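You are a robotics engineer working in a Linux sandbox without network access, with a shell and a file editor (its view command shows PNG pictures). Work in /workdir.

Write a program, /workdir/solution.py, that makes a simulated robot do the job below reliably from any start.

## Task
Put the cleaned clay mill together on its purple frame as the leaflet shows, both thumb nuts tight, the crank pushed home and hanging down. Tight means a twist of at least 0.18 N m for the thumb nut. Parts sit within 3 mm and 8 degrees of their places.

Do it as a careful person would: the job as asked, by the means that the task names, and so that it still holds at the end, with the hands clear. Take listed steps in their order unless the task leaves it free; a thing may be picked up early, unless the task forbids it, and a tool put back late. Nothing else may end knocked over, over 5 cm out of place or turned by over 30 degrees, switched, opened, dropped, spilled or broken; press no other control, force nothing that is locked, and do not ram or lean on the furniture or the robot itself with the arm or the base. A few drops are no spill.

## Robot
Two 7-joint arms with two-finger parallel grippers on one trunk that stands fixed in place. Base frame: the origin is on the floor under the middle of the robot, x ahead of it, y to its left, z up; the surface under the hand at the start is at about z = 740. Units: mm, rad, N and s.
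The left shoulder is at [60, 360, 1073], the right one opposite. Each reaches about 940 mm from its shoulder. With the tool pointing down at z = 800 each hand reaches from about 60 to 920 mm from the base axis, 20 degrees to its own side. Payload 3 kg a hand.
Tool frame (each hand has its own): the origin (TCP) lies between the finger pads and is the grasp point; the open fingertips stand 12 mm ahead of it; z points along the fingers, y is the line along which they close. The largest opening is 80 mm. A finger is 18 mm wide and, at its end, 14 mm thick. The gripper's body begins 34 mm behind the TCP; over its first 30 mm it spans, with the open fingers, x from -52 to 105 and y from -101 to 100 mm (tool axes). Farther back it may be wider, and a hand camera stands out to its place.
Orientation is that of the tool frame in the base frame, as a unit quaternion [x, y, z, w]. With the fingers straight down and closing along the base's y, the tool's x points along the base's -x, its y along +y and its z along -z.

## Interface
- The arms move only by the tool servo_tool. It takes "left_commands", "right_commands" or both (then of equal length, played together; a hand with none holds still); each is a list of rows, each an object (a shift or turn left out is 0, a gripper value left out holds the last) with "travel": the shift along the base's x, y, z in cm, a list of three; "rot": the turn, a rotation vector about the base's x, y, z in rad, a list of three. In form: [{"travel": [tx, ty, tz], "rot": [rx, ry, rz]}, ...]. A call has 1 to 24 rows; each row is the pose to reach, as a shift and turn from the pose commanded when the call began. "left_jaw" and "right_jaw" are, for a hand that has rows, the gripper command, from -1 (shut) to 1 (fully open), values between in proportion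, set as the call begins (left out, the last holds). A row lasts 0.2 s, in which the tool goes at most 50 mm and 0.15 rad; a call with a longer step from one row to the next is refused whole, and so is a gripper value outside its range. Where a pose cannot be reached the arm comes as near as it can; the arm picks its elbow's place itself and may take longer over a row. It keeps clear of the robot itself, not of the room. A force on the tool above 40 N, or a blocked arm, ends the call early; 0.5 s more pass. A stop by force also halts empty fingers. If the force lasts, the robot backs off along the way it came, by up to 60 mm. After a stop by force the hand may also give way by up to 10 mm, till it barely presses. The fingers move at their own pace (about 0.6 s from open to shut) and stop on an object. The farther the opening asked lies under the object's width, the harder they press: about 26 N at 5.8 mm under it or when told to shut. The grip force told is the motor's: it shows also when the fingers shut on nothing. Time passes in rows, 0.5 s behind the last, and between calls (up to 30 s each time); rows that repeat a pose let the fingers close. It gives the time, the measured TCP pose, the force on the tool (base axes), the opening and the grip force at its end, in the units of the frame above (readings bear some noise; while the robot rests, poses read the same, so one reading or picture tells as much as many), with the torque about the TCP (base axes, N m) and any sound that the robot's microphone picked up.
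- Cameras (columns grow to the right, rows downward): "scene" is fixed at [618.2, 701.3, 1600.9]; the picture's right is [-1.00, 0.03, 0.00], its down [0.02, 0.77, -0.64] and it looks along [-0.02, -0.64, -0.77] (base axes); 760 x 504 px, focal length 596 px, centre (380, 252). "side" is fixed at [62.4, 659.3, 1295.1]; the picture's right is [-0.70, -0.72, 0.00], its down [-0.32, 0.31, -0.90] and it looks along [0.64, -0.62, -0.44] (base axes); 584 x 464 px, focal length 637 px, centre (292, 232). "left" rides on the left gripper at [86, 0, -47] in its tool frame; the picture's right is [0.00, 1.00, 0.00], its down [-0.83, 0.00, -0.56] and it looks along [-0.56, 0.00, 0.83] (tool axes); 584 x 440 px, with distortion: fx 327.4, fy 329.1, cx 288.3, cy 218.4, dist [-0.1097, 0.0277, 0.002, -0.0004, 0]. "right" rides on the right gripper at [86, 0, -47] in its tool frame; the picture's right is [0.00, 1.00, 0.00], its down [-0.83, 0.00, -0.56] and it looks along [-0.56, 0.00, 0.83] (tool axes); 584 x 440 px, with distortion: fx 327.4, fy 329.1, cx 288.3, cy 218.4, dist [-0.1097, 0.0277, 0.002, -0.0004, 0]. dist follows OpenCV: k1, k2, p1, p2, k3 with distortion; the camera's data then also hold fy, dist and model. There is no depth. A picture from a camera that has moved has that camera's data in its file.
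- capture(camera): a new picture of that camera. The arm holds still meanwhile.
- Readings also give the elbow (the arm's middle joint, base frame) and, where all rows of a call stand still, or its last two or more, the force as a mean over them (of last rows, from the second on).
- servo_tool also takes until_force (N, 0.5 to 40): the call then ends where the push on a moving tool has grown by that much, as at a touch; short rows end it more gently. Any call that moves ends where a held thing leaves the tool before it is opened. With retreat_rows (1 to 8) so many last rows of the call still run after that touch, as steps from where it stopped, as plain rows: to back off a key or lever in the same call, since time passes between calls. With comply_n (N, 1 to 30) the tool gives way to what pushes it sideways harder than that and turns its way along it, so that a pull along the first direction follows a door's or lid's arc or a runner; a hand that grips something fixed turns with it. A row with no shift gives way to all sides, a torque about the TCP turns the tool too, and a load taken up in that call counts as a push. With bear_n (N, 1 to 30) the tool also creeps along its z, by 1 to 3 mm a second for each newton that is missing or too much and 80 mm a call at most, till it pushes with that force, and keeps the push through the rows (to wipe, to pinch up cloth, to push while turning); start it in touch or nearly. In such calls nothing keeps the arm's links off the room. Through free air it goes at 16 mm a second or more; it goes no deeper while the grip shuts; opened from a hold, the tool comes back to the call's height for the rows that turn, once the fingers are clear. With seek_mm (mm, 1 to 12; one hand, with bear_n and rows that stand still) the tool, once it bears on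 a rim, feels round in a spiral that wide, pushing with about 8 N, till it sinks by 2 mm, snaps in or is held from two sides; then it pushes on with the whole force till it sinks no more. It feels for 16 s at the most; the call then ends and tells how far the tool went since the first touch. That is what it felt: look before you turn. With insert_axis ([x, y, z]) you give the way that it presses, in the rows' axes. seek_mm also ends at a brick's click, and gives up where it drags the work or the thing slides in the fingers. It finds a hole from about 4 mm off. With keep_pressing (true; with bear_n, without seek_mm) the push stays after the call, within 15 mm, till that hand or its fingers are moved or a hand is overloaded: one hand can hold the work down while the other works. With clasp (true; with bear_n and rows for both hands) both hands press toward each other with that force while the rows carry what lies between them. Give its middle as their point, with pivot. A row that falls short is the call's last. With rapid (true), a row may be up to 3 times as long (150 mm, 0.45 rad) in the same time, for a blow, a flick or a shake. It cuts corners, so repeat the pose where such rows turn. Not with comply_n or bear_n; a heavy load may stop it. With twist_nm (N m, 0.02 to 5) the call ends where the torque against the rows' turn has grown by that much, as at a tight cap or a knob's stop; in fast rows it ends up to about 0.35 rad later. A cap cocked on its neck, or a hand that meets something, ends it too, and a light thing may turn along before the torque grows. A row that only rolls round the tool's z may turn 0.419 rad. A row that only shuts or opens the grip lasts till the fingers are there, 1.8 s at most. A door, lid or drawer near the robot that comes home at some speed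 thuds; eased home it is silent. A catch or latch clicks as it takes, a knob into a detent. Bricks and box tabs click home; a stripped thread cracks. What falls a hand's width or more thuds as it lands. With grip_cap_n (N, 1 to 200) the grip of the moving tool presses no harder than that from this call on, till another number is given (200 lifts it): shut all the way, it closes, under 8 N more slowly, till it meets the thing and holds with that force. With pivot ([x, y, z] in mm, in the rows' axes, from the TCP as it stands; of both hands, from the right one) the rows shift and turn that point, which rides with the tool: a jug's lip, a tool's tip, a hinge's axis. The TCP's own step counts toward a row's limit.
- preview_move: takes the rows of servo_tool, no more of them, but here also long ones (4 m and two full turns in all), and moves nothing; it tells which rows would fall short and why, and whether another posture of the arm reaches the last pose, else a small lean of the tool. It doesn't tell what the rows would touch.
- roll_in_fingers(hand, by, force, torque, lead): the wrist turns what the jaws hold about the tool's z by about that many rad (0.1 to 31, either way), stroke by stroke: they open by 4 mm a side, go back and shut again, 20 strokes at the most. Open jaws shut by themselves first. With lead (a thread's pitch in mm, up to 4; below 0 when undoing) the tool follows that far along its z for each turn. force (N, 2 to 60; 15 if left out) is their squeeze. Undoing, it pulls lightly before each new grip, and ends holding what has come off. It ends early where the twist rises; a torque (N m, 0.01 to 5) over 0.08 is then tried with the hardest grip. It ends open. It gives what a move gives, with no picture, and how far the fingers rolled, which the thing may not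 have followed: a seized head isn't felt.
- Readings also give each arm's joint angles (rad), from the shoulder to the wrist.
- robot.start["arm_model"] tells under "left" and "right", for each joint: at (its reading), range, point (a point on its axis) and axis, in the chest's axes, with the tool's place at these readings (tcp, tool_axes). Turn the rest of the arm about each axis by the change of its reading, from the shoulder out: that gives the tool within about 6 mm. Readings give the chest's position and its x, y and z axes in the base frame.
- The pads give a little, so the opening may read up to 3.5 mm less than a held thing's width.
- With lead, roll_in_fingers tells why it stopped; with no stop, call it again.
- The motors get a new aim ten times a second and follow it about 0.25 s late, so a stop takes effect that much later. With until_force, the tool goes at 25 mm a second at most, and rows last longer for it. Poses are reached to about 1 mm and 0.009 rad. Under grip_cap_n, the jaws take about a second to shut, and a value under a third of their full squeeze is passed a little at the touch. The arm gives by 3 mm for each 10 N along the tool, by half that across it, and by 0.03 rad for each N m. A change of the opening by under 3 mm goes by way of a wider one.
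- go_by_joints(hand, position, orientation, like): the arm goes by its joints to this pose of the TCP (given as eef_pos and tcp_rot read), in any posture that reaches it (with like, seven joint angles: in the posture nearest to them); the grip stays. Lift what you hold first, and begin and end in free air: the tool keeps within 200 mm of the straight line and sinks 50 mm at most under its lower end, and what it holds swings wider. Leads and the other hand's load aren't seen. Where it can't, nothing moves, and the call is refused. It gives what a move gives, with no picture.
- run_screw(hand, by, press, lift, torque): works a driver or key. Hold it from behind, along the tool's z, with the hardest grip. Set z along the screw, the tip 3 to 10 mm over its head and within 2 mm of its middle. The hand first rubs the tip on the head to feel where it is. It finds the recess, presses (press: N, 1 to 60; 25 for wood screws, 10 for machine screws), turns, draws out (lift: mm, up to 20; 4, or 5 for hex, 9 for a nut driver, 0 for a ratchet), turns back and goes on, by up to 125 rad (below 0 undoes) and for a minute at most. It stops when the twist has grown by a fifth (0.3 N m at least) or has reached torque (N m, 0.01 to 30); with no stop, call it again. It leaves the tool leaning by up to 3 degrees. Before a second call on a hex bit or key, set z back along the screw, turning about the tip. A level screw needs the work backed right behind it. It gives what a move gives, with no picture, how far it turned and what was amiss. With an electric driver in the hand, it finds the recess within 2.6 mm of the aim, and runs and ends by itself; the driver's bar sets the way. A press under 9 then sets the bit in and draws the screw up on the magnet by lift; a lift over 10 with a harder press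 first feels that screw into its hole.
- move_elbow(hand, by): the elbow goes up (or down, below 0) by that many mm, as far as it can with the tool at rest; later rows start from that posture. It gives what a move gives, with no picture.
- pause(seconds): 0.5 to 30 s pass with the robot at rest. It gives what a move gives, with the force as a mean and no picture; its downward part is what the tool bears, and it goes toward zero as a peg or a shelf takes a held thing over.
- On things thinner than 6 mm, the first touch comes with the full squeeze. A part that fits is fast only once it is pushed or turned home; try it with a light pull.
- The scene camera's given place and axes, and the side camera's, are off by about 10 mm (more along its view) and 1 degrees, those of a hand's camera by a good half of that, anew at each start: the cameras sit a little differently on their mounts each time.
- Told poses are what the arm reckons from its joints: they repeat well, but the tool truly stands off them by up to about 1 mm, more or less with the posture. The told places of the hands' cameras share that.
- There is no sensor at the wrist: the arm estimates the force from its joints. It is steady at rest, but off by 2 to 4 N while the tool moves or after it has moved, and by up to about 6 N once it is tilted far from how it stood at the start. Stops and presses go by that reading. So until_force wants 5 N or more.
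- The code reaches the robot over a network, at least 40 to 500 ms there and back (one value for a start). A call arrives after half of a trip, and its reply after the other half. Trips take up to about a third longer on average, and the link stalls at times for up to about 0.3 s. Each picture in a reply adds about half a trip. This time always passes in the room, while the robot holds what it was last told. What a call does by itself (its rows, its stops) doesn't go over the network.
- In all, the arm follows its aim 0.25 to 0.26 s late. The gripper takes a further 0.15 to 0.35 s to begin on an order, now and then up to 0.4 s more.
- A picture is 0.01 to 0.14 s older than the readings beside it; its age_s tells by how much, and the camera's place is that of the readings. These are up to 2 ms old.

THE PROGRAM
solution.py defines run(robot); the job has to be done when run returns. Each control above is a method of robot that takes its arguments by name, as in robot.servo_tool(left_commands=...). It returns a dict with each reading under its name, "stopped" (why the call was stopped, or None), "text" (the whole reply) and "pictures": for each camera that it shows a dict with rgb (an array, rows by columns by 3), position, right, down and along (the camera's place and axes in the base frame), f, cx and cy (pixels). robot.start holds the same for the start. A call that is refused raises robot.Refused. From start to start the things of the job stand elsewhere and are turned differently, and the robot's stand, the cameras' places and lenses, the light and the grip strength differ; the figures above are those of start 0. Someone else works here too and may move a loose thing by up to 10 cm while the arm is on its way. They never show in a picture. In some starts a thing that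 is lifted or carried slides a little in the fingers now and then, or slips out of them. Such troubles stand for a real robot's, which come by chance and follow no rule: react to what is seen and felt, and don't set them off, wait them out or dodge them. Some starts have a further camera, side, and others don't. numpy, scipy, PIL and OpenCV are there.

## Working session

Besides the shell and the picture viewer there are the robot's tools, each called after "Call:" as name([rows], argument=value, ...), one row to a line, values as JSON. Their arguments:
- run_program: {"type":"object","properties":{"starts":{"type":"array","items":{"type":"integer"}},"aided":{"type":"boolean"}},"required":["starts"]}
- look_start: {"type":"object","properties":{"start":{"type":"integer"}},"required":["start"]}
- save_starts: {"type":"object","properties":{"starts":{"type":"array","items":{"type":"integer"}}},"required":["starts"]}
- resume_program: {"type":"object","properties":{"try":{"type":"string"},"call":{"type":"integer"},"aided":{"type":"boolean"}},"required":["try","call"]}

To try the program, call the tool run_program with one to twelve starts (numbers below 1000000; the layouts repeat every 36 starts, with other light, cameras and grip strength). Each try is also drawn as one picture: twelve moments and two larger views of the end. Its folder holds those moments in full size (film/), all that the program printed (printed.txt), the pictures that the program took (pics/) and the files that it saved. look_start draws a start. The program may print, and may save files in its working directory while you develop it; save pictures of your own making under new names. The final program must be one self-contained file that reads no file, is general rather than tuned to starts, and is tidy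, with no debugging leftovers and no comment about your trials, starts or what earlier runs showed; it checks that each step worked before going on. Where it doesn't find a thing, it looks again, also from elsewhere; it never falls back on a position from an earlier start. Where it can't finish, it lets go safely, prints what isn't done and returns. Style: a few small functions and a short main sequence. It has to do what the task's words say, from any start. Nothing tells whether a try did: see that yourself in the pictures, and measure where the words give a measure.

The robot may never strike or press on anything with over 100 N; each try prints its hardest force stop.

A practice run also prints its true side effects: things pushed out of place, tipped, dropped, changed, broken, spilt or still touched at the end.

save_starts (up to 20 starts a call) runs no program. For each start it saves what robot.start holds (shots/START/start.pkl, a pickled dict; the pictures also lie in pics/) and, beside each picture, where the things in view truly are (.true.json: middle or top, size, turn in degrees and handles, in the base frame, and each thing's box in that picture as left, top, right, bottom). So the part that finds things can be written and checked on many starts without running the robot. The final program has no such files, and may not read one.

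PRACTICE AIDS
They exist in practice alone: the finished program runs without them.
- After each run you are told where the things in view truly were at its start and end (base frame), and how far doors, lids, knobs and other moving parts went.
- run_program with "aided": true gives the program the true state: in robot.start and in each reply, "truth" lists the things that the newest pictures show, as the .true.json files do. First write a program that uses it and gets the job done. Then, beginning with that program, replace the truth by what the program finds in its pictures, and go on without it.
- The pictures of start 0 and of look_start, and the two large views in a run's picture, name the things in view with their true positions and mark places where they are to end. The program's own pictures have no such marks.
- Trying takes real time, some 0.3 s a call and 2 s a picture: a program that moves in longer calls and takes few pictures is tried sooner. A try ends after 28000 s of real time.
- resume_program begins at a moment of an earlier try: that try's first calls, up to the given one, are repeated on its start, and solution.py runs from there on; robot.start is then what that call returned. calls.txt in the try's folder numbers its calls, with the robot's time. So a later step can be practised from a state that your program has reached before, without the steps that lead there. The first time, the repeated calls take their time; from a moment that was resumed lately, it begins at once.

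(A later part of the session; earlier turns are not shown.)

```bash
cd /workdir && cat src/d_arm.py src/e_workplace.py
```

```text
# ---------------------------------------------------------------- the arms

DOWN = turn(Y, 180)
ROW_TIME = 0.2
PAD = 3.6
HAND = [([box(17, 94, (-102, -34)), box(17, 101, (-96, -42)), box(22, 60, (-102, -55)), box(31, 31, (-108, -85)),
          box(5, (-103, -45), (-125, -85)), box((-52, -20), 17, (-81, -44))], np.eye(4)),
        ([box(12, (-5, 18), (-28, -3)), box(6, (18, 75), (-22, -2))], CAMERA_IN_TOOL),
        ([box((0, 90), 29, (-130, -100))], turn(Z, 45)),
        *(([box(41, 17, (-150, -104)), box(17, 41, (-150, -104))], turn(Z, angle)) for angle in (0, 45))]


class Trouble(Exception):
    """A step did not work."""


def hand_pose(point, yaw=0.0, pitch=0.0, roll=0.0):
    """Fingers down, the camera looking towards yaw; pitch swings the fingers that way, roll to its left."""
    return shift(*point) @ turn(Z, yaw) @ turn(X, roll) @ turn(Y, -pitch) @ DOWN


def looking(point, distance, yaw, dip):
    """The tool pose whose camera looks at the point from that far, dip degrees below level."""
    eye = hand_pose((0, 0, 0), yaw, 55.8 - dip) @ CAMERA_IN_TOOL
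    eye[:3, 3] = point - distance * eye[:3, 2]
    return eye @ inverse(CAMERA_IN_TOOL)


class Arm:
    """One arm with its hand and camera. readings is shared by both arms.

    aim is the pose last commanded, frame the mill's pose as this arm has it, held the pose of the part in the tool's axes.
    """

    def __init__(self, robot, name, readings):
        self.robot, self.name, self.readings = robot, name, readings
        self.inward = 1 if name == "right" else -1
        self.model = {key: np.array(value) for key, value in readings["arm_model"][name].items()}
        self.chest = shift(*readings["chest position"])
        self.chest[:3, :3] = np.transpose(readings["chest axes"])
        self.mount, self.bias, self.offsets = np.eye(4), np.zeros(3), []
        self.aim = self.tool
        self.frame = None
        self.part = self.grip = self.held = None

    @property
    def tool(self):
        pose = shift(*self.readings[self.name + "_eef_pos"])
        pose[:3, :3] = Rotation.from_quat(self.readings[self.name + "_tcp_rot"]).as_matrix()
        return pose

    @property
    def opening(self):
        return self.readings[self.name + "_opening"]

    @property
    def empty(self):
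        return self.opening < 1.2

    @property
    def loads(self):
        return [(self.part.kind.shape, self.held)] if self.part else []

    def skin(self, tool):
        """Points on the hand and wrist at a tool pose."""
        wrist = Shape(fingers(self.opening), [(-150 * Z, -250 * Z, 52)])
        return apply(tool, np.vstack([wrist.skin] + [apply(pose, Shape(boxes, pitch=99).skin) for boxes, pose in HAND]))

    def look(self):
        view = View(self, self.robot.capture(camera=self.name)["pictures"][self.name])
        self.offsets.append(self.tool[:3, 3] - view.tool[:3, 3] + self.bias)
        return view

    def call(self, control, **options):
        try:
            self.readings.update(control(**options))
        except self.robot.Refused as refusal:
            raise Trouble(f"the {self.name} arm refused to move: {refusal}") from None
        self.aim = self.tool
        return self.readings

    def servo(self, poses, opening=None, **options):
        """Plays one call's worth of poses; returns why it ended early, or None."""
        options[self.name + "_commands"] = [{"travel": (travel / 10).tolist(), "rot": rot.tolist()}
                                            for travel, rot in (gap(self.aim, pose) for pose in poses)]
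        if opening is not None:
            options[self.name + "_jaw"] = float(np.clip(opening / 40 - 1, -1, 1))
        reply = self.call(self.robot.servo_tool, **options)
        short = "out of reach" in reply["text"] or self.distance(poses[-1]) > 9
        stopped = reply["stopped"] or ("out of reach" if short else None)
        self.aim = self.tool if stopped else poses[-1]
        return stopped

    def roll(self, **options):
        """Turns what the fingers hold, stroke by stroke; returns why that ended, or None."""
        return self.call(self.robot.roll_in_fingers, hand=self.name, **options)["stopped"]

    def raise_elbow(self):
        """Brings the elbow back up where it has sagged to a side."""
        if abs(self.readings[self.name + "_joint angles"][2]) > 0.4:
            with suppress(Trouble):
                self.call(self.robot.move_elbow, hand=self.name, by=100)

    def unwind(self, goal):
        """Goes to a pose by the joints, into the arm's usual posture."""
        self.call(self.robot.go_by_joints, hand=self.name, position=goal[:3, 3].tolist(),
                  orientation=Rotation.from_matrix(goal[:3, :3]).as_quat().tolist(), like=self.postures([goal])[0][0].tolist())

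    def set_jaws(self, opening, **options):
        self.servo([self.aim] * 5, opening, **options)

    def distance(self, pose):
        return np.linalg.norm(pose[:3, 3] - self.tool[:3, 3])

    def heading(self, pose):
        """Splits an orientation into a yaw, within what the wrist can turn, and a lean."""
        sideways = np.cross(-Z, pose[:3, 2])
        lean = unit(sideways) * np.arctan2(np.linalg.norm(sideways), -pose[2, 2])
        ahead = twist([0, 0, 0, *-lean])[:3, :3] @ -pose[:3, 0]
        middle = 70 * self.inward
        return (np.degrees(np.arctan2(ahead[1], ahead[0])) - middle + 180) % 360 - 180 + middle, lean

    def line(self, start, end, speed=200.0):
        """Poses, a row apart, along the straight way between two poses."""
        (yaw0, lean0), (yaw1, lean1) = self.heading(start), self.heading(end)
        travel = end[:3, 3] - start[:3, 3]
        swing = np.radians(abs(yaw1 - yaw0)) + np.linalg.norm(lean1 - lean0)
        count = int(max(np.linalg.norm(travel) / (speed * ROW_TIME), swing / 0.13)) + 1
        return [twist([*(start[:3, 3] + t * travel), *(lean0 + t * (lean1 - lean0))])
                @ turn(Z, yaw0 + t * (yaw1 - yaw0)) @ DOWN for t in np.arange(1, count + 1) / count]

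    def follow(self, path, **options):
        """Moves through the poses; returns why it was stopped, or None."""
        for first in range(0, len(path), 23):
            poses = path[first:first + 23]
            stopped = self.servo(poses + poses[-1:], **options)
            if stopped:
                return stopped
        return None

    def move(self, *goals, speed=200.0, opening=None):
        """Moves straight from goal to goal through free air, where the readings also correct the aim."""
        path = [pose for start, end in zip((self.aim, *goals), goals) for pose in self.line(start, end, speed)]
        stopped = self.follow(path, opening=opening)
        self.aim = between(self.aim, self.tool, 0.25 if self.distance(self.aim) < 2.5 else 1)
        return stopped

    def feel(self, goal, force=8.0, speed=25.0):
        """Moves gently till the goal or a touch; returns how much of the way is left."""
        self.follow(self.line(self.aim, goal, speed), until_force=force)
        return self.distance(goal)

    def joints_at(self, angles):
        """For many postures at once: the tool poses, and a point on and the direction of each joint's axis."""
        chain = np.tile(self.chest, (len(angles), 1, 1))
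        points, axes = [], []
        for point, axis, change in zip(self.model["point"], unit(self.model["axis"]), (angles - self.model["at"]).T):
            points.append(chain[:, :3, :3] @ point + chain[:, :3, 3])
            axes.append(chain[:, :3, :3] @ axis)
            link = np.tile(np.eye(4), (len(angles), 1, 1))
            link[:, :3, :3] = Rotation.from_rotvec(np.outer(change, axis)).as_matrix()
            link[:, :3, 3] = point - link[:, :3, :3] @ point
            chain = chain @ link
        tool = shift(*self.model["tcp"])
        tool[:3, :3] = self.model["tool_axes"].T
        return chain @ tool, np.stack(points, 1), np.stack(axes, 1)

    def postures(self, goals):
        """Joint angles for many tool poses, and how far (rad) each stays from a limit; below zero if out of reach."""
        goals = np.asarray(goals)
        low, high = self.model["range"].T.copy()
        low[3:6], high[4] = (0.55, -1.7, -0.45), 1.7
        home = self.model["at"]
        angles = np.tile(home, (len(goals), 1))
        angles[:, 6] += np.radians([self.heading(goal)[0] for goal in goals]) * np.sign(self.model["axis"][6, 2])
        for _ in range(18):
            tools, points, axes = self.joints_at(angles)
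            errors = np.c_[(goals[:, :3, 3] - tools[:, :3, 3]) / 400,
                           Rotation.from_matrix(goals[:, :3, :3] @ tools[:, :3, :3].swapaxes(1, 2)).as_rotvec()]
            slopes = np.dstack([np.cross(axes, tools[:, None, :3, 3] - points) / 400, axes])
            steps = slopes @ np.linalg.solve(slopes.swapaxes(1, 2) @ slopes + 3e-4 * np.eye(6), errors[..., None])
            steps = steps[..., 0] / np.maximum(abs(steps).max(1) / 0.35, 1)
            angles = np.clip(angles + steps, low, high)
        spare = np.minimum(angles - low, high - angles).min(1)
        return angles, np.where(abs(errors).max(1) < 0.003, spare, -1)

    def room(self, poses, openings, cloud, loads=()):
        """For each tool pose: the arm's distance from a cloud of points, and from its joints' limits.

        Both are below zero where the pose is out of reach, the first also where the hand would be in the table.
        """
        angles, spare = self.postures(poses)
        _, joints, axes = self.joints_at(angles)
        room, openings = np.full(len(poses), -30.0), np.broadcast_to(openings, len(poses))
        for i in np.flatnonzero(spare >= 0):
            pieces = [(fingers(openings[i]), np.eye(4), 0), *((boxes, pose, 1.5) for boxes, pose in HAND),
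                      *((shape.bounds, pose, 0) for shape, pose in loads)]
            if min(lowest(boxes, poses[i] @ pose) - 2 * margin for boxes, pose, margin in pieces[:4]) < TABLE:
                continue
            points = apply(inverse(poses[i]), cloud)
            near = points[(abs(points + 55 * Z) < (140, 130, 110)).all(1)]
            elbow, wrist, across = joints[i, 3], joints[i, 5], axes[i, 5]
            forearm = [wrist + 28 * across, wrist - 75 * across, (wrist + elbow) / 2 - 20 * across, elbow]
            links = [(*apply(poses[i], [-160 * Z, -235 * Z]), 52), *zip(forearm, forearm[1:], (63, 63, 80))]
            tall = cloud[cloud[:, 2] > min(min(a[2], b[2]) - radius for a, b, radius in links) - 25]
            room[i] = min([distance_to_boxes(apply(inverse(pose), near), boxes).min(initial=25) - margin
                           for boxes, pose, margin in pieces]
                          + [distance_to_line(tall, a, b).min(initial=200) - radius for a, b, radius in links])
        return room, spare


# ---------------------------------------------------------------- what is where

# A lie is a way of resting; it is searched for by a colour cue at some heights, and has to score the least.
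Lie = namedtuple("Lie", "pose cue heights yaws least")
Kind = namedtuple("Kind", "name shape colour count symmetries lies")
FLIPS = [np.eye(4), turn(X, 180), turn(Y, 180), turn(Z, 180)]
HALF_TURN, FULL_TURN = range(-90, 90, 3), range(0, 360, 6)
KINDS = (
    Kind("tray", TRAY, "yellow", 1, FLIPS[::3],
         [Lie(shift(z=9) @ flip, "yellow", (9,), HALF_TURN, 0.5) for flip in FLIPS[:2]]),
    Kind("cover", COVER, "purple", 2, FLIPS,
         [Lie(shift(z=5), "purple", (6,), HALF_TURN, 0.5), Lie(shift(z=11) @ turn(X, 90), "purple", (16,), HALF_TURN, 0.5)]),
    Kind("roller", ROLLER, "grey", 2, [turn(Y, angle) @ end for angle in range(0, 360, 2) for end in FLIPS[::3]],
         [Lie(shift(z=height), "grey", (height + 4,), HALF_TURN, 0.55) for height in (22.3, 12.4)]),
    Kind("crank", CRANK, "grey", 1, FLIPS[:1],
         [Lie(shift(z=8.8) @ turn(Y, angle), "grey", (10,), FULL_TURN, 0.55) for angle in (90, -90)]),
    Kind("scraper", SCRAPER, "grey", 2, FLIPS,
         [Lie(shift(z=30.5), "bright line", (53,), range(-90, 90, 2), 0.45),
          Lie(shift(z=2) @ turn(Y, -90), "grey", (4,), HALF_TURN, 0.55)]),
    Kind("nut", NUT, "black", 2, [turn(Z, angle) for angle in range(0, 360, 2)],
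         [*(Lie(shift(z=8) @ flip, "black", (10,), [0], 0.5) for flip in FLIPS[:2]),
          Lie(shift(z=13.3) @ turn(Y, -90), "black", (14,), range(0, 360, 20), 0.5)]))
PARKED = {side: hand_pose((400, -470 * side, 1050), 40 * side) for side in (-1, 1)}
FINE = [(reach, None) for reach in (8, 5, 3, 2)]
COARSE = [(14, None), *FINE]


class Part:
    """pose is None while the part is in a hand or lost; seen is where it last was."""

    def __init__(self, kind):
        self.kind, self.pose, self.seated = kind, None, False
        self.seen = np.array([650, 0, TABLE])

    def lose(self, near, why):
        self.pose, self.seen = None, near[:3, 3]
        return Trouble(f"the {self.kind.name} {why}")


class Workplace:
    """The two arms and all that is known of the things round them."""

    def __init__(self, robot):
        readings = dict(robot.start)
        self.arms = [Arm(robot, name, readings) for name in ("left", "right")]
        self.first_views = [View(arm, readings["pictures"][arm.name]) for arm in self.arms]
        self.parts = [Part(kind) for kind in KINDS for _ in range(kind.count)]
        self.frame = shift(z=TABLE)
        self.fixed = []
        self.clutter = np.zeros((0, 3))

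    def other(self, arm):
        return self.arms[arm is self.arms[0]]

    def loose(self, *names):
        return [part for part in self.parts if part.kind.name in names and not part.seated]

    def things(self, but=None):
        """(shape, pose) of everything known other than the frame, what is in a hand, and one part."""
        return self.fixed + [(part.kind.shape, part.pose) for part in self.parts
                             if part is not but and part.pose is not None]

    def screens(self, but=None):
        return [(FRAME, self.frame)] + [(shape, pose) for shape, pose in self.things(but) if shape is not REST]

    def cloud(self, but=None):
        return np.vstack([self.clutter] + [apply(pose, shape.skin)
                                           for shape, pose in [(FRAME_BULK, self.frame), *self.things(but)]])

    def travel(self, arm, goal, opening=None):
        """Takes a hand to a pose by the lowest way that clears everything. The other arm makes way first."""
        if goal is not PARKED[arm.inward]:
            self.park(self.other(arm))
        if not arm.part:
            arm.raise_elbow()
        ends, cloud, ways = (arm.aim, goal), self.cloud(), []
        for height in [*np.arange(min(end[2, 3] for end in ends), TABLE + 280, 35), TABLE + 300]:
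            corners = [ends[0], *(shift(z=max(height - end[2, 3], 0)) @ end for end in ends), goal]
            path = [pose for a, b in zip(corners, corners[1:]) for pose in arm.line(a, b, 150)]
            room, _ = arm.room([arm.aim, *path], max(arm.opening, opening or 0), cloud, arm.loads)
            ways.append((room.min(), corners[1:]))
            if room.min() >= min(18, room[0], room[-1]) - 1.5 and np.median(room) >= min(18, max(room[0], room[-1]) - 6):
                ways = ways[-1:]
                break
        stopped = arm.move(*max(ways, key=lambda way: way[0])[1], speed=130 if arm.part else 200, opening=opening)
        if stopped:
            raise Trouble(f"the {arm.name} arm was stopped on its way: {stopped}")

    def park(self, arm):
        if arm.distance(PARKED[arm.inward]) > 20:
            self.travel(arm, PARKED[arm.inward])

    def find(self, part, views, anyhow=False):
        """Looks for a part in some views: in its lies and, if need be, anyhow round where it was last seen."""
        kind, screens, found = part.kind, self.screens(part), []
        for lie in kind.lies if anyhow else kind.lies[:1]:
            for pose, score in search(views, kind.shape, lie.pose, lie.cue, lie.heights, lie.yaws, screens, 3):
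                if score > lie.least:
                    pose, support = refine(views, kind.shape, pose, (5, 5, 0.05, 0.01, 0.01, 4), FINE[1:], screens)
                    found.append((support + (0.08 if lie is kind.lies[0] else 0.05), pose))
        if anyhow:
            alike = [(shape, pose) for shape, pose in [(PLATE, self.frame), (CHEEKS, self.frame), *screens]
                     if shape in LOOKALIKES[kind.colour]]
            for pose in rummage(views, kind.shape, kind.colour, part.seen, screens, alike):
                found.append(refine(views, kind.shape, pose, (5, 5, 5, 8, 8, 8), FINE, screens)[::-1])
        rating, pose = max(((support * filled(views, kind.shape, pose, kind.colour, screens), pose)
                            for support, pose in found), key=lambda one: one[0], default=(0, None))
        if rating > 0.3:
            part.pose = max((pose @ same for same in kind.symmetries), key=lambda one: one[2, :3] @ (0.2, 0.1, 1))
        return rating

    def confirm(self, part, view, spread=(3, 3, 0.05, 0.01, 0.01, 2)):
        """Corrects a loose part's pose by a close view, and makes sure that it is still there."""
        shape, colour, screens = part.kind.shape, part.kind.colour, self.screens(part)
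        part.pose, support = refine([view], shape, part.pose, spread, COARSE, screens)
        if support < 0.3 or filled([view], shape, part.pose, colour, screens) < 0.6:
            raise part.lose(part.pose, "is no longer where it was")

    def look_at_mill(self, arm):
        """A view, corrected so that the frame is exactly where it shows."""
        view = arm.look()
        screens = self.things() + [(shape, one.tool @ pose) for one in self.arms for shape, pose in one.loads]
        shown, _ = refine([view], FRAME, arm.frame, (0.5, 0.5, 0.2, 0.03, 0.03, 0.3), FINE[1:], screens,
                          about=arm.frame @ shift(z=CHEEK_TOP))
        view.correction = self.frame @ inverse(shown)
        return view


def calibrate(arm, views, frame):
    """Finds how the hand camera sits on its mount and where this arm has the frame."""
    arm.bias = np.median(arm.offsets, axis=0)
    told = {view: shift(*arm.bias) @ view.told for view in views}
    stages = [(CHEEKS, reach, "purple") for reach in (30, 15, 6)]
    stages += [(FRAME, reach, None) for reach in (5, 4, 3, 2, 2, 1.5)]
    x, support = fit(views, lambda x, view: inverse(told[view] @ twist(x[:6])) @ frame @ twist(x[6:]),
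                     [6, 6, 6, 0.015, 0.015, 0.015, 20, 20, 0.2, 0.0005, 0.0005, 0.1], stages)
    if support < 0.45:
        raise Trouble("the frame does not show clearly")
    arm.mount, arm.frame = twist(x[:6]), frame @ twist(x[6:])
    return x, support


def look_from(arm, poses):
    views = []
    for pose in poses:
        if arm.move(pose):
            raise Trouble(f"the {arm.name} arm was stopped while looking round")
        views.append(arm.look())
    return views


def overview(arm):
    """Two poses, high above everything, from which an arm sees its half of the table."""
    return [looking((x, -y * arm.inward, TABLE + 350), 0, 0, dip) for x, y, dip in ((400, 220, 80), (560, 240, 68))]


def survey(place):
    """Finds the frame, calibrates the hand cameras on it, and finds the leaflet, the parts and the clutter."""
    views = list(place.first_views)
    for arm in place.arms:
        views += look_from(arm, [*overview(arm), PARKED[arm.inward]])
    (frame, _), = search(views, CHEEKS, np.eye(4), "purple", (15, 55, 95), range(-90, 90, 5))
    wide = list(views)
    for arm in place.arms:
        close = look_from(arm, [looking(apply(frame, 85 * Z), distance, yaw * arm.inward, dip)
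                                for yaw, dip, distance in ((10, 55, 225), (90, 50, 245), (160, 80, 230))])
        calibrate(arm, close, frame)
        views += close + look_from(arm, [looking((760, -330 * arm.inward, TABLE + 330), 0, 90 * arm.inward, 88),
                                         PARKED[arm.inward]])
    place.frame = place.arms[1].frame
    (leaflet, _), = search(wide, LEAFLET, LEAFLET_LEAN, "not wood", (0,), range(-20, 21, 4), place.screens())
    leaflet, _ = refine(wide, LEAFLET, leaflet, (30, 30, 1, 0.01, 0.1, 6), [(20, "not wood"), *FINE], place.screens())
    place.fixed = [(LEAFLET_BULK, leaflet)]
    for part in place.parts:
        place.find(part, views)
    drying = [part.pose for part in place.loose("roller", "scraper") if part.pose is not None]
    if drying:
        along_rest = drying[-1][:3, 1]
        yaw = np.degrees(np.arctan2(-along_rest[0], along_rest[1]))
        place.fixed.append((REST, shift(*np.mean(drying, axis=0)[:2, 3], TABLE) @ turn(Z, yaw)))
    place.clutter = clutter(views, [(FRAME_BULK, place.frame), *place.things()])


def look_round(place, point):
    """Views of a place on the table from several sides, taken high above it by the nearer arm."""
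    arm, views = place.arms[int(point[1] < 0)], []
    for yaw in (-45, 15, 80, 145):
        stands = [looking((*point[:2], TABLE + 30), 300 / np.sin(np.radians(dip)), yaw * arm.inward, dip)
                  for dip in (58, 48, 70, 82)]
        room, spare = arm.room(stands, 80, place.cloud())
        for i in np.flatnonzero((room > 20) & (spare > 0.15))[:1]:
            place.travel(arm, stands[i], 80)
            views.append(arm.look())
    return views


def locate(place, part):
    """Looks for a lost part: round where it was last seen, then all over the table."""
    views = look_round(place, part.seen)
    if len(views) > 1:
        place.find(part, views, anyhow=True)
    if part.pose is not None:
        return
    for arm, index in itertools.product(place.arms, (0, 1)):
        place.travel(arm, overview(arm)[index], 80)
        views.append(arm.look())
    place.find(part, views, anyhow=True)
    if part.pose is None:
        raise part.lose(place.frame, "is nowhere to be seen")
```

```bash
cd /workdir && cat src/f_grips.py src/g_handling.py
```

```text
# ---------------------------------------------------------------- choosing grips

HOVER = 55.0
IMPOSSIBLE = 50.0


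class Grip:
    """A tool pose on a part, with the pads at a point or slid ahead of it.

    Fingers that come down askew turn the part as they shut: pose is the grip before that, hold after.
    A leaning hand dips no deeper than an upright one, unless it has to hold a round part by its middle.
    """

    def __init__(self, point, width, yaw, numbers, limits, axes=np.eye(4), centred=False):
        self.remake = lambda change: Grip(point, width, yaw, np.clip(numbers + change, *limits), limits, axes, centred)
        pitch, roll, slide, skew = numbers
        sin, cos = (wave(np.radians(np.abs([pitch, roll, skew]))) for wave in (np.sin, np.cos))
        self.width, self.opening = width, (width + 11 + 18 * sin[2]) / cos[2]
        lift = 0 if centred else 9 * sin[0] + (self.opening / 2 + 14.5) * sin[1] - 8.4 * (1 - cos[0] * cos[1])
        pads = apply(shift(*point) @ turn(Z, yaw), (slide, 0, lift))
        self.pose, self.hold = (axes @ hand_pose(pads, yaw + more, pitch, roll) @ shift(z=-PAD) for more in (skew, 0))
        self.cost = np.abs(numbers) @ (1 / 40, 1 / 30, 1 / 60, 1 / 20)


def grips(point, width, yaws, pitches=(0,), rolls=(0,), slides=(0,), skews=(0,), **manner):
    table = np.array(list(itertools.product(pitches, rolls, slides, skews)))
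    return [Grip(point, width, yaw, row, (table.min(0), table.max(0)), **manner) for yaw in yaws for row in table]


# fitting: grips to put a part in with. fetching: grips that only move it. laid: how to set it down for a fitting grip.
# turns: its ways of sitting, with their costs. It goes in against the way out, starting entry mm off its seat.
Method = namedtuple("Method", "fitting fetching laid turns out entry")
ALONG, ACROSS, ANY_WAY = (90, -90), (0, 180), range(0, 360, 30)
LEANS = (0, 7, -7, 15, -15, -25, -35, -48)
EITHER_END = [(turn(Z, yaw), 0) for yaw in ACROSS]
X_UP, X_DOWN, Y_UP, Z_DOWN = turn(Y, 90), turn(Y, -90), turn(X, -90), turn(Y, 180)
CRANK_SIDES = ((-1, X_DOWN), (1, X_UP))
METHODS = {
    "tray": Method(
        grips((0, 0, 8), 58, ALONG, (-26,), slides=(-16,)),
        grips((0, 0, 3), 58, ALONG, LEANS, slides=(0, -55, 55)) + grips((0, 0, 8), 58, ALONG, (-26,), slides=(-12, -20))
        + [grip for end in (-71, 71) for grip in grips((0, end, 2), 2.5, ACROSS, LEANS, (0, -15, 15), (0, -13, 13))]
        + grips((0, 0, 6), 58, ALONG, LEANS, slides=(-45, 45), axes=Z_DOWN),
        [shift(z=9)], EITHER_END, Z, 40),
    "roller": Method(
        grips((0, 0, 0), 25, ALONG, rolls=(0, -5, 5, -10, 10, -15, 15), slides=(-4,), centred=True),
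        grips((0, 0, 0), 25, ALONG, (0, -15), (0, -15, 15, -35, 35), (0, -15, 15, -30, 30), centred=True),
        [shift(z=12.4) @ turn(Y, roll) for roll in (0, -15, 15, -35, 35)],
        [(turn(Y, roll) @ end, abs(roll) / 80) for roll in range(-65, 66, 5) for end, _ in EITHER_END], Z, 24),
    "scraper": Method(
        grips((0, 0, 14), 4, ALONG, (0, -15, -30), slides=(0, -15, 15)),
        grips((0, 0, 7.4), 45, ALONG, (0, -15, -30), slides=(-60, -45, 45, 60), axes=X_UP)
        + grips((0, 0, 17), 4, ALONG, (0, -20, 20), slides=(-60, -45, 45, 60)),
        [], EITHER_END, Z, 48),
    "cover": Method(
        grips((0, 0, 5.2), 22, ACROSS, LEANS[:7], slides=(0, -20, 20)),
        grips((0, 0, 5.2), 22, ACROSS, LEANS, (0, -5, 5), (0, -48, 48), (0, -20, 20, -45, 45))
        + grips((0, 0, 2), 10, ACROSS, LEANS, slides=(-40, 40), axes=Y_UP),
        [shift(z=5)], EITHER_END, Z, 22),
    "nut": Method(
        grips((0, 0, 3), 27, ANY_WAY),
        grips((0, 0, 2.5), 27, range(0, 360, 15), LEANS, (0, -8, 8)) + grips((0, 0, 2.5), 27, ANY_WAY, LEANS, axes=Z_DOWN)
        + grips((-2.5, 0, 0), 27, ACROSS, (0, -30, -62), axes=X_UP, centred=True),
        [shift(z=8)], [(turn(Z, yaw), 0) for yaw in ANY_WAY], Z, 13),
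    "crank": Method(
        [grip for side, axes in CRANK_SIDES for grip in grips((60 * side, -41, 1.5), 17, (90,), (20,), axes=axes)],
        [grip for side, axes in CRANK_SIDES for grip in grips((60 * side, -34, 1.5), 17, ALONG, LEANS, axes=axes)
         + grips((30 * side, -9.5, 3), 6.5, ACROSS, LEANS, axes=axes)],
        [shift(z=8.8) @ inverse(axes) for _, axes in CRANK_SIDES], [(axes, 0) for _, axes in CRANK_SIDES], -Y, 27)}


def strain(arm, tools, openings, cloud, ways_out=()):
    """How tight a fit each tool pose and the ways out of it are for the arm."""
    total = np.array([1e4 * (tool[2, 2] > 0.3) for tool in tools])
    openings = np.broadcast_to(openings, len(tools))
    for way_out in (lambda tool: tool, *ways_out):
        left = np.flatnonzero(total < IMPOSSIBLE + 20)
        if len(left):
            room, spare = arm.room([way_out(tools[i]) for i in left], openings[left], cloud)
            tight = 3 * np.exp(-room / 4) + 3 * np.exp(-spare / 0.2) + IMPOSSIBLE * ((room < 0.2) | (spare < 0.01))
            total[left] = np.maximum(total[left], tight)
    return total


def cost_to_pick(arm, options, pose, cloud):
    ways_out = [lambda tool: tool @ shift(z=-20), lambda tool: tool @ shift(z=-HOVER), lambda tool: shift(z=30) @ tool]
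    tools, openings, costs = zip(*((pose @ grip.pose, grip.opening, grip.cost) for grip in options))
    return strain(arm, tools, openings, cloud, ways_out) + costs


def best_grip(arm, options, pose, cloud):
    """The cheapest grip and its cost; where all are tight, small changes of the best ones are tried too."""
    options, costs, random = list(options), cost_to_pick(arm, options, pose, cloud), np.random.default_rng(0)
    for scale in (3, 3, 2, 2, 1, 1, 0.5):
        if 2.5 < costs.min() < 2000:
            options += [options[i].remake(scale * random.normal(0, (2, 1, 4, 3))) for i in np.repeat(costs.argsort()[:10], 6)]
            costs = np.r_[costs, cost_to_pick(arm, options[len(costs):], pose, cloud)]
    return options[costs.argmin()], costs.min()


def best_turn(arm, hold, opening, seat, cloud):
    """The easiest of the ways in which a part, held like that, may sit in its seat, and its cost."""
    method = METHODS[seat.name]
    tools = [arm.frame @ shift(*seat.release * method.out) @ seat.pose @ turned @ hold for turned, _ in method.turns]
    way_out = shift(*arm.frame[:3, :3] @ method.out * (method.entry - seat.release))
    costs = strain(arm, tools, opening, cloud, [lambda tool: way_out @ tool]) + [cost for _, cost in method.turns]
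    return seat.pose @ method.turns[costs.argmin()][0], costs.min()


def plan_fitting(place, parts, seat):
    """The part, arm and grip that fill a seat most easily, or None if no part can go straight in."""
    method, plans = METHODS[seat.name], []
    for part, arm in itertools.product(parts, place.arms):
        costs, cloud = cost_to_pick(arm, method.fitting, part.pose, place.cloud()), place.cloud(part)
        order = [(costs[i], method.fitting[i]) for i in costs.argsort() if costs[i] < IMPOSSIBLE]
        totals = ((cost + best_turn(arm, grip.hold, grip.width + 4, seat, cloud)[1], part, arm, grip)
                  for cost, grip in order)
        plans += itertools.islice((plan for plan in totals if plan[0] < IMPOSSIBLE), 4)
    return min(plans, key=lambda plan: plan[0])[1:] if plans else None


def plan_fetching(place, parts):
    """The part, arm and grip with which one of the parts is most easily picked up at all."""
    method = METHODS[parts[0].kind.name]
    *plan, cost = min(((part, arm, *best_grip(arm, method.fetching + method.fitting, part.pose, place.cloud()))
                       for part, arm in itertools.product(parts, place.arms)), key=lambda plan: plan[3])
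    if cost > IMPOSSIBLE:
        raise plan[0].lose(plan[0].pose, "lies where no hand can get at it")
    return plan


# ---------------------------------------------------------------- taking and putting

# How far a part may be expected to sit off its grip without having slid: mm and degrees, in the tool's axes.
GIVE = {"roller": (1, 0.6, 0.4, 0.3, 0.2, 0.5), "scraper": (1, 0.6, 2, 0.5, 2, 0.5), "crank": (1, 0.6, 1, 1, 0.5, 0.7)}


def close_on(arm, part, grip):
    """Goes in from the hovering pose and shuts the fingers on a part."""
    goal = part.pose @ grip.pose
    arm.move(goal @ shift(z=10 - HOVER))
    if arm.feel(goal) < 2.5:
        if lowest(fingers(grip.opening), goal) < TABLE + 1.3:
            arm.feel(shift(z=-3) @ goal, speed=8)
            arm.follow([shift(z=0.7) @ arm.tool])
        arm.set_jaws(0)
    if arm.empty or abs(arm.opening - grip.width) > 5:
        arm.set_jaws(grip.opening)
        arm.move(goal @ shift(z=-HOVER), speed=80)
        raise part.lose(part.pose, "was not between the fingers")
    arm.part, arm.grip, arm.held, part.pose = part, grip, inverse(grip.hold), None


def take(place, part, arm, grip):
    """Picks a part up, after a last look at it."""
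    place.travel(arm, part.pose @ grip.pose @ shift(z=-HOVER), grip.opening)
    place.confirm(part, arm.look())
    close_on(arm, part, grip)
    arm.move(shift(z=30) @ arm.aim, speed=40)
    see_load(place, arm, [arm.look()])


def see_load(place, arm, views):
    """Finds how the held part sits in the fingers, where it may have sunk or turned. The first view is the arm's own."""
    kind, tool, screens = arm.part.kind, views[0].tool, place.screens()
    if arm.empty:
        raise Trouble(f"the {kind.name} slipped out of the fingers")
    pads, give = tool @ shift(z=PAD), GIVE.get(kind.name, (1, 0.6, 2, 0.3, 0.3, 0.5))
    start = tool @ arm.held
    fits = [refine(views, kind.shape, tool @ inverse(arm.grip.hold), give, COARSE, screens, pads)]
    swivel = start[:3, 1] @ tool[:3, :3] if kind.name == "crank" else Y
    for sunk, angle in itertools.product((0, 6), (0, -8, 8, -20, 20)):
        guess = shift(z=-sunk) @ pivoted(start, turn(swivel, angle), pads)
        pose, support = refine(views, kind.shape, guess, (2, 0.6, 4, *(0.4 + 5 * abs(swivel))), COARSE, screens, pads)
        fits.append((pose, support - 0.17))
    arm.held = inverse(tool) @ max(fits, key=lambda one: one[1])[0]


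def let_go(arm, pose, play=7):
    """Opens the hand on a part that now has that pose, and draws back."""
    arm.set_jaws(max(arm.opening, arm.grip.width + play))
    arm.part.pose, arm.part = pose, None
    clear = arm.aim @ shift(z=-8)
    arm.move(clear, shift(z=45) @ clear, speed=60)


def free_spot(place, arm, lies):
    """A pose on the open table, in one of the lies and in reach of both hands, for the part that an arm holds."""
    cloud = place.cloud()
    needed = np.where(cloud[:, 2] > TABLE + 30, 130, np.linalg.norm(arm.part.kind.shape.skin, axis=1).max() + 30)
    spots = np.array(list(itertools.product(range(410, 640, 20), range(-240, 241, 20))))
    space = np.array([(np.linalg.norm(cloud[:, :2] - spot, axis=1) - needed).min() for spot in spots])
    spots = spots[np.argsort(np.linalg.norm(spots - (540, -80 * arm.inward), axis=1) / 10 - np.minimum(space, 10))[:3]]
    poses = [shift(*spot, TABLE) @ turn(Z, yaw) @ lie for spot in spots for yaw in ANY_WAY for lie in lies]
    tools = [pose @ inverse(arm.held) for pose in poses]
    turning = np.array([abs(arm.heading(tool)[0] - arm.heading(arm.aim)[0]) for tool in tools])
    costs = strain(arm, tools, arm.grip.opening, cloud) + turning / 200
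    return poses[costs.argmin()] if costs.min(initial=IMPOSSIBLE) < IMPOSSIBLE else None


def set_down(place, arm, spot):
    place.travel(arm, shift(z=35) @ spot @ inverse(arm.held))
    arm.feel(spot @ inverse(arm.held), speed=18)
    let_go(arm, spot, 10)


def plan_handover(place, giver):
    """A pose low over the table for the held part, and a fitting grip with which the other hand can take it there."""
    taker, options = place.other(giver), METHODS[giver.part.kind.name].fitting
    hand = cKDTree(giver.skin(inverse(giver.held)))
    grip = max(options, key=lambda grip: min(hand.query(taker.skin(grip.pose))[0].min(), 40) - 12 * grip.cost)
    holds = ((giver, inverse(giver.held)), (taker, grip.pose))
    turns = np.array([twist([0, 0, 0, *rot]) for rot in Rotation.random(2000, random_state=0).as_rotvec()])
    askew = -sum((turns @ hold)[:, :3, 2] @ (0.3, arm.inward, -0.8) for arm, hold in holds)
    poses, costs = zip(*((shift(x, y, TABLE + z) @ turns[i], askew[i] + (z - x) / 100) for i in askew.argsort()[:16]
                         for x in (470, 520) for y in (-50, 50) for z in (110, 170, 240)))
    for arm, hold in holds:
        costs = costs + strain(arm, np.array(poses) @ hold, arm.opening, place.cloud() + 25 * Z,
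                               [lambda tool: tool @ shift(z=-2 * HOVER)])
    return poses[costs.argmin()], grip


def hand_over(place, giver):
    """Passes the held part to the other hand, which takes it from another side."""
    taker, part = place.other(giver), giver.part
    taker.set_jaws(METHODS[part.kind.name].fitting[0].opening)
    meeting, grip = plan_handover(place, giver)
    place.travel(giver, meeting @ inverse(giver.held))
    see_load(place, giver, [giver.look()])
    hover = meeting @ grip.pose @ shift(z=-HOVER)
    if giver.move(meeting @ inverse(giver.held), speed=60) or taker.move(hover @ shift(z=-HOVER), hover) or giver.empty:
        raise Trouble(f"the hands could not meet to pass the {part.kind.name}")
    part.pose = giver.tool @ giver.held
    place.confirm(part, taker.look(), (3, 3, 3, 2, 2, 2))
    close_on(taker, part, grip)
    giver.set_jaws(giver.grip.opening)
    giver.part = None
    giver.move(giver.aim @ shift(z=-30), shift(y=-120 * giver.inward) @ giver.aim @ shift(z=-50), speed=100)
    see_load(place, taker, [taker.look()])


def get_hold(place, seat):
    """Gets a loose part into a hand in such a way that it can go into a seat. Returns the arm and how it will sit."""
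    method = METHODS[seat.name]
    for _ in range(8):
        arm = next((arm for arm in place.arms if arm.part), None)
        if arm is None:
            parts = found(place, seat.name)
            take(place, *(plan_fitting(place, parts, seat) or plan_fetching(place, parts)))
            continue
        sitting, cost = best_turn(arm, inverse(arm.held), arm.grip.width + 2, seat, place.cloud())
        if arm.grip in method.fitting and cost < IMPOSSIBLE + 5:
            return arm, sitting
        spot = free_spot(place, arm, method.laid)
        if spot is None:
            hand_over(place, arm)
        else:
            set_down(place, arm, spot)
    raise Trouble(f"the {seat.name} could not be taken in a fitting way")


def found(place, name):
    """The loose parts of a kind, after looking for those that are lost."""
    for part in place.loose(name):
        if part.pose is None:
            locate(place, part)
    return place.loose(name)
```

```bash
cd /workdir && cat src/h_steps.py src/y_debug.py src/z_try.py
```

```text
# ---------------------------------------------------------------- the steps of the leaflet

# A seat's pose is in the frame's axes; the hand brings the part to within release mm of it.
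Seat = namedtuple("Seat", "name pose release")
SEATS = [Seat("tray", shift(z=15), 0),
         Seat("roller", shift(13.5, 0, AXLE), 0.5), Seat("roller", shift(-13.5, 0, AXLE), 7),
         *(Seat("scraper", shift(x, 0, 82.6), 13) for x in (41.85, -41.85)),
         *(Seat("cover", shift(0, y, 110.6), 0) for y in (STUD_Y, -STUD_Y)),
         *(Seat("nut", shift(0, y, 123.6), 5.5) for y in (STUD_Y, -STUD_Y)),
         Seat("crank", shift(-13.5, -98.8, AXLE), 0)]
TIGHT, THREAD = 0.18, 1.0


def line_up(place, arm, target):
    """Brings the held part to a pose in the frame's axes, judging both by the same pictures.

    A hand sees its own scraper only edge on, so the other hand watches that from the front.
    """
    place.travel(arm, arm.frame @ shift(*14 * METHODS[arm.part.kind.name].out) @ target @ inverse(arm.held))
    watchers = [arm]
    if arm.part.kind.name == "scraper":
        watchers.append(place.other(arm))
        watchers[1].move(looking(apply(place.frame, (target[0, 3], 0, 112)), 350, 15 * watchers[1].inward, 20), opening=80)
    for _ in range(4):
        views = [place.look_at_mill(watcher) for watcher in watchers]
        see_load(place, arm, views)
        goal = arm.tool @ inverse(views[0].tool) @ place.frame @ target @ inverse(arm.held)
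        settled = arm.part.kind.shape.apart(goal @ arm.held, arm.aim @ arm.held) < 0.8
        arm.follow(arm.line(arm.aim, goal, 30))
        if settled:
            break
    return watchers


def insert(place, arm, sitting, release):
    """Eases the held part into its seat. It circles a little at the mouth, so that no end stays caught on a rim."""
    kind, method = arm.part.kind, METHODS[arm.part.kind.name]
    watchers = line_up(place, arm, shift(*method.entry * method.out) @ sitting)
    entry, held, out = arm.aim, arm.held, arm.frame[:3, :3] @ method.out
    sway = np.tile(circle(0, out, 1.1, 7)[0], (3, 1)) * np.minimum(np.arange(20, -1, -1) / 3, 1)[:, None]
    caught = arm.follow([shift(*side - depth * out) @ entry for side, depth in zip(sway, np.linspace(1.5, 7.5, 21))],
                        until_force=14)
    if kind.name in ("roller", "scraper"):
        see_load(place, arm, [place.look_at_mill(watcher) for watcher in watchers])
        caught = caught or kind.shape.apart(held, arm.held) > 3.5
    if caught or arm.feel(shift(*(release - method.entry) * out) @ entry, 8, 15) > 2.5:
        arm.move(entry, speed=30)
        raise Trouble(f"the {kind.name} did not go in")


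def wrench(arm, goal):
    """Turns the nut on in small steps with the hardest grip; returns whether the twist has reached the goal.

    The same steps with open fingers give the reading for no twist.
    """
    def step():
        arm.servo([arm.aim @ turn(Z, 1.6)] * 2)
        return arm.readings[arm.name + "_wrist_torque"][2]

    arm.move(arm.aim @ turn(Z, -35))
    idle, twists = np.mean([step() for _ in range(10)]), [0.0] * 4
    arm.set_jaws(0)
    while len(twists) < 38 and np.mean(twists[-4:]) < goal:
        twists.append(step() - idle)
    arm.set_jaws(arm.grip.opening)
    return np.mean(twists[-4:]) >= goal


def screw_down(arm, sitting, height):
    """Starts the nut on its thread, runs it down from that height and makes it well past tight."""
    margins = itertools.chain((1.9, 1.65), itertools.repeat(1.4))
    for turning in (3, 31, 31, 31, 31, 31, 31, 31):
        stopped = arm.roll(by=turning if height > 0 else 1.5, force=15, torque=1.3 * TIGHT, lead=THREAD)
        height = max(height - THREAD * abs(arm.readings["fingers rolled"]) / (2 * np.pi), 0)
        arm.move(arm.frame @ shift(z=height) @ sitting @ arm.grip.hold, speed=30)
        if (stopped or height == 0) and wrench(arm, next(margins) * TIGHT):
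            return
    raise Trouble("the thumb nut does not get tight")


def hang_crank(place, arm, seat):
    """Swings the crank down in loose fingers, lets it hang, and pushes its hub home with the fingertips."""
    axle, spoke = arm.frame[:3, 1], -60 * (arm.tool @ arm.held)[:3, 2]
    downward = np.sign(np.cross(spoke, axle)[2]) * axle
    arm.set_jaws(0, grip_cap_n=5)
    arm.follow([shift(*apply(turn(downward, angle), spoke) - spoke) @ arm.aim for angle in range(4, 61, 4)], until_force=12)
    arm.set_jaws(80, grip_cap_n=200)
    arm.part.pose, arm.part = place.frame @ seat, None
    arm.move(shift(*-35 * axle) @ arm.aim, speed=40)
    push = arm.frame @ hand_pose(apply(seat, -15.7 * Y), 90, 30) @ shift(9, 0, -12)
    arm.move(shift(*-40 * axle) @ push, shift(*-22 * axle) @ push, speed=80, opening=0)
    arm.feel(shift(*3.5 * axle) @ push, 12, 12)
    arm.move(shift(*-25 * axle) @ push, speed=40)


def sits(kind, pose, due, tolerance=2.5):
    """Whether a part's middle is within the tolerance of where it is due, and the part is turned as it should be."""
    middle = (kind.shape.bounds[:, 0].min(0) + kind.shape.bounds[:, 1].max(0)) / 2
    angle = min(np.linalg.norm(gap(pose @ same, due)[1]) for same in kind.symmetries)
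    return np.linalg.norm(apply(pose, middle) - apply(due, middle)) < tolerance and angle < np.radians(6)


def check_seat(place, arm, part, seat):
    """Looks at the mill from the front, and from the side if in doubt, to see that a part sits in its seat."""
    kind, due, views = part.kind, place.frame @ seat, []
    for yaw in (10, 60):
        middle = apply(arm.frame, (0, seat[1, 3], max(seat[2, 3], 60)))
        place.travel(arm, looking(middle, 230, yaw * arm.inward, 55), 80)
        views.append(place.look_at_mill(arm))
        pose, support = refine(views, kind.shape, due, (1, 1, 1, 0.7, 0.7, 0.7), FINE[1:], place.screens(part))
        if support > 0.45 and sits(kind, pose, due):
            part.seated = True
            return
    raise part.lose(due, "does not sit in its place")


def fill(place, seat):
    """Puts one part into its seat and checks it."""
    arm, sitting = get_hold(place, seat)
    part = arm.part
    insert(place, arm, sitting, seat.release)
    if seat.name == "nut":
        screw_down(arm, sitting, seat.release + 0.7)
    if seat.name == "crank":
        hang_crank(place, arm, seat.pose)
    else:
        let_go(arm, place.frame @ seat.pose)
    check_seat(place, arm, part, seat.pose)


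def fetch_early(place, name):
    """Moves the parts that a filled mill would keep the hands from to the open table."""
    method = METHODS[name]
    mill = [apply(place.frame @ seat.pose, part.kind.shape.skin) for seat in SEATS for part in place.loose(seat.name)[:1]]
    for part in found(place, name):
        cloud = np.vstack([place.cloud(), *mill])
        if all(cost_to_pick(arm, options, part.pose, cloud).min() > 4
               for options in (method.fitting, method.fetching) for arm in place.arms):
            _, arm, grip = plan_fetching(place, [part])
            take(place, part, arm, grip)
            put_aside(place, arm)


def put_aside(place, arm):
    """Sets the held part down on the open table: ready for fitting if that can be, else as the hand has it."""
    as_held = shift(*-arm.aim[:3, 3]) @ arm.aim @ arm.held
    as_held = shift(z=2 - lowest(arm.part.kind.shape.bounds, as_held)) @ as_held
    for lies in (METHODS[arm.part.kind.name].laid, [as_held]):
        spot = free_spot(place, arm, lies)
        if spot is not None:
            return set_down(place, arm, spot)
    raise Trouble(f"there is no room to set the {arm.part.kind.name} down")


def regroup(place):
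    """After a mishap: notes what has slipped out, and lifts the empty hands clear of whatever may lie about."""
    for arm in place.arms:
        if arm.part and (arm.empty or arm.opening > arm.grip.width + 6):
            arm.part.lose(arm.tool, "")
            arm.part = None
        rise = 20 if arm.part else max(TABLE + 240 - arm.aim[2, 3], 0)
        if rise and arm.move(shift(z=rise) @ arm.aim) == "out of reach":
            with suppress(Trouble):
                arm.unwind(hand_pose((480, -300 * arm.inward, TABLE + 300), 40 * arm.inward))


def persist(step, place, *details):
    """Runs a step, and runs it again after a mishap."""
    for _ in range(7):
        try:
            return step(place, *details)
        except Trouble as trouble:
            print(f"{trouble}; trying again")
            regroup(place)
    raise Trouble("too many mishaps in one step")


def withdraw(place):
    """Sets down whatever is still held and takes both hands away."""
    for arm in sorted(place.arms, key=lambda arm: arm.part is None):
        if arm.part:
            put_aside(place, arm)
        place.park(arm)


def run(robot):
    place = Workplace(robot)
    try:
        persist(survey, place)
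        for seat in SEATS:
            persist(fill, place, seat)
            if seat.name == "tray":
                persist(fetch_early, place, "cover")
                persist(fetch_early, place, "nut")
    except Trouble as trouble:
        print(f"giving up: {trouble}. Not in place: {', '.join(p.kind.name for p in place.parts if not p.seated)}")
    with suppress(Trouble):
        persist(withdraw, place)


# ================================================================ DEBUG (dev only)
import pickle, time, os, traceback
np.set_printoptions(suppress=True, linewidth=200, precision=2)
_LOG = open('log.txt', 'w')
_N = {'call': 0, 'pic': 0}
def log(*a):
    print(*a, file=_LOG, flush=True)
def six(T):
    return np.r_[T[:3, 3], np.degrees(Rotation.from_matrix(T[:3, :3]).as_rotvec())].round(2)
class Spy:
    def __init__(self, robot):
        self.robot, self.start, self.Refused = robot, robot.start, robot.Refused
    def __getattr__(self, name):
        def call(**k):
            _N['call'] += 1
            try: r = getattr(self.robot, name)(**k)
            except self.Refused as e: log('REFUSED', name, e); _N['call'] -= 1; raise
            if name == 'capture':
                _N['picture'] = r['pictures'][k['camera']]; _N['truth'] = r.get('truth'); return r
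            h = k.get('hand') or ('left' if 'left_commands' in k else 'right')
            rows = k.get(h + '_commands')
            opts = {a: (round(b, 2) if isinstance(b, float) else b) for a, b in k.items() if 'commands' not in a}
            known = ('left_', 'right_', 'chest', 'time_s', 'text', 'pictures', 'truth', 'left joints', 'right joints')
            extra = {a: b for a, b in r.items() if not a.startswith(known) and b is not None and not a.startswith('stopped in')}
            log(f"#{_N['call']} t{r.get('time_s', 0):.0f} {h[0]}", name if not rows else f"{len(rows)}r {(np.array(rows[-1]['travel']) * 10).round(1)}", opts or '',
                '->', r.get(h + '_eef_pos'), 'F', r.get(h + '_contact_force'), 'M', r.get(h + '_wrist_torque'), 'o', r.get(h + '_opening'), r.get(h + '_grasp_force'), extra or '')
            with open('joints.pkl', 'ab') as f: pickle.dump((_N['call'], h, r.get(h + '_eef_pos'), r.get(h + '_tcp_rot'), r.get(h + '_joint angles')), f)
            return r
        return call
_look = Arm.look
def _look2(self):
    v = _look(self); v.n = _N['call']
    pickle.dump(dict(arm=self.name, picture={k: x for k, x in _N['picture'].items()}, opening=self.opening, truth=_N['truth'], state=state(_N['place'], False)), open(f'v{v.n:03d}.pkl', 'wb'))
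    t = _N['truth']; t = t['things'] if isinstance(t, dict) else t
    if t and self.part:
        me = (self.tool @ inverse(self.grip.hold))[:3, 3]
        c = [x for x in t if self.part.kind.name in x['name']]
        if c:
            x = min(c, key=lambda x: np.linalg.norm(x['centre'] - me))
            log(f"   v{v.n} TRUE {self.part.kind.name} in tool", ((x['centre'] - me) @ self.tool[:3, :3]).round(1), x['yaw'], x['tilt'], x['foot_top_z'])
    return v
Arm.look = _look2
_NAMES = {id(globals()[n]): n for n in 'FRAME TRAY ROLLER SCRAPER COVER NUT CRANK LEAFLET'.split()}
_refine = refine
def refine(views, shape, pose, *a, **k):
    p, s = _refine(views, shape, pose, *a, **k)
    if len(views) == 1 and hasattr(views[0], 'n'):
        v = views[0]; d = gap(pose, p)
        log(f"   v{v.n} {_NAMES.get(id(shape))} sup {s:.2f} moved", d[0], np.degrees(d[1]), 'at', p[:3, 3])
        c = inverse(v.pose) @ p; q = apply(c, shape.outline(inverse(c)[:3, 3])[0])
        with open(f'o{v.n:03d}.pkl', 'ab') as f: pickle.dump((_NAMES.get(id(shape)), s, v.pixels(q[q[:, 2] > 5])), f)
    return p, s
def _pack(g):
    if g is None: return None
    for n, m in METHODS.items():
        if g in m.fitting: return (n, m.fitting.index(g))
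    return {k: v for k, v in vars(g).items() if k != 'remake'}
def _unpack(g):
    if g is None: return None
    if isinstance(g, tuple): return METHODS[g[0]].fitting[g[1]]
    x = Grip.__new__(Grip); vars(x).update(g); return x
def state(place, full=True):
    return dict(arms=[{k: (place.parts.index(v) if k == 'part' and v is not None else _pack(v) if k == 'grip' else v) for k, v in vars(a).items() if k not in ('robot', 'readings')} for a in place.arms],
                parts=[{k: v for k, v in vars(p).items() if k != 'kind'} for p in place.parts], frame=place.frame,
                fixed=[p for _, p in place.fixed], clutter=place.clutter if full else None)
def checkpoint(place, name):
    pickle.dump((_N['call'], state(place)), open(f'c_{name}.pkl', 'wb')); log('=====', name, 'call', _N['call'], 'cpu %.0f' % time.process_time())
def restore(robot, file):
    _N['call'], s = pickle.load(open(file, 'rb'))
    place = Workplace.__new__(Workplace); readings = dict(robot.start)
    place.parts = [Part(kind) for kind in KINDS for _ in range(kind.count)]
    for p, d in zip(place.parts, s['parts']): vars(p).update(d)
    place.arms = [Arm.__new__(Arm) for _ in range(2)]
    for a, d in zip(place.arms, s['arms']):
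        vars(a).update(d, robot=robot, readings=readings); a.part = None if a.part is None else place.parts[a.part]; a.grip = _unpack(a.grip)
    place.frame, place.fixed, place.clutter = s['frame'], list(zip((LEAFLET_BULK, REST), s['fixed'])), s['clutter']
    _N['place'] = place
    return place


_OUT = []
_print = print
def print(*a, **k):
    if 'file' in k: return _print(*a, **k)
    log('PRINT', *a); _OUT.append(f'[{_N["call"]} ' + ' '.join(map(str, a)).replace('; trying again', '').replace('the ', '').replace('; commanded pose is now measured one', '')[:120] + ']')
_fill = fill
def fill(place, seat):
    name = seat.name; _fill(place, seat); k = sum(p.seated for p in place.parts); _OUT.append(name[:3]); checkpoint(place, str(k))
_survey = survey
def survey(place):
    _N['place'] = place; _survey(place); checkpoint(place, '0')
_find = Workplace.find
def _find2(self, part, views, *a, **k):
    r = _find(self, part, views, *a, **k); log('FIND', part.kind.name, [getattr(v, 'n', 0) for v in views][-8:], 'rating %.2f' % r, None if part.pose is None else six(part.pose)); return r
Workplace.find = _find2
_locate = locate
def locate(place, part):
    checkpoint(place, f'lost{_N["call"]}'); return _locate(place, part)
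_run = run
def finish():
    import resource
    _print(' '.join(_OUT), 'cpu %.0f rss %.0f' % (time.process_time(), resource.getrusage(0).ru_maxrss / 1024))
def run(robot):
    try: _run(Spy(robot))
    except Exception: log(traceback.format_exc()); _OUT.append('CRASH ' + traceback.format_exc()[-250:])
    finish()
```

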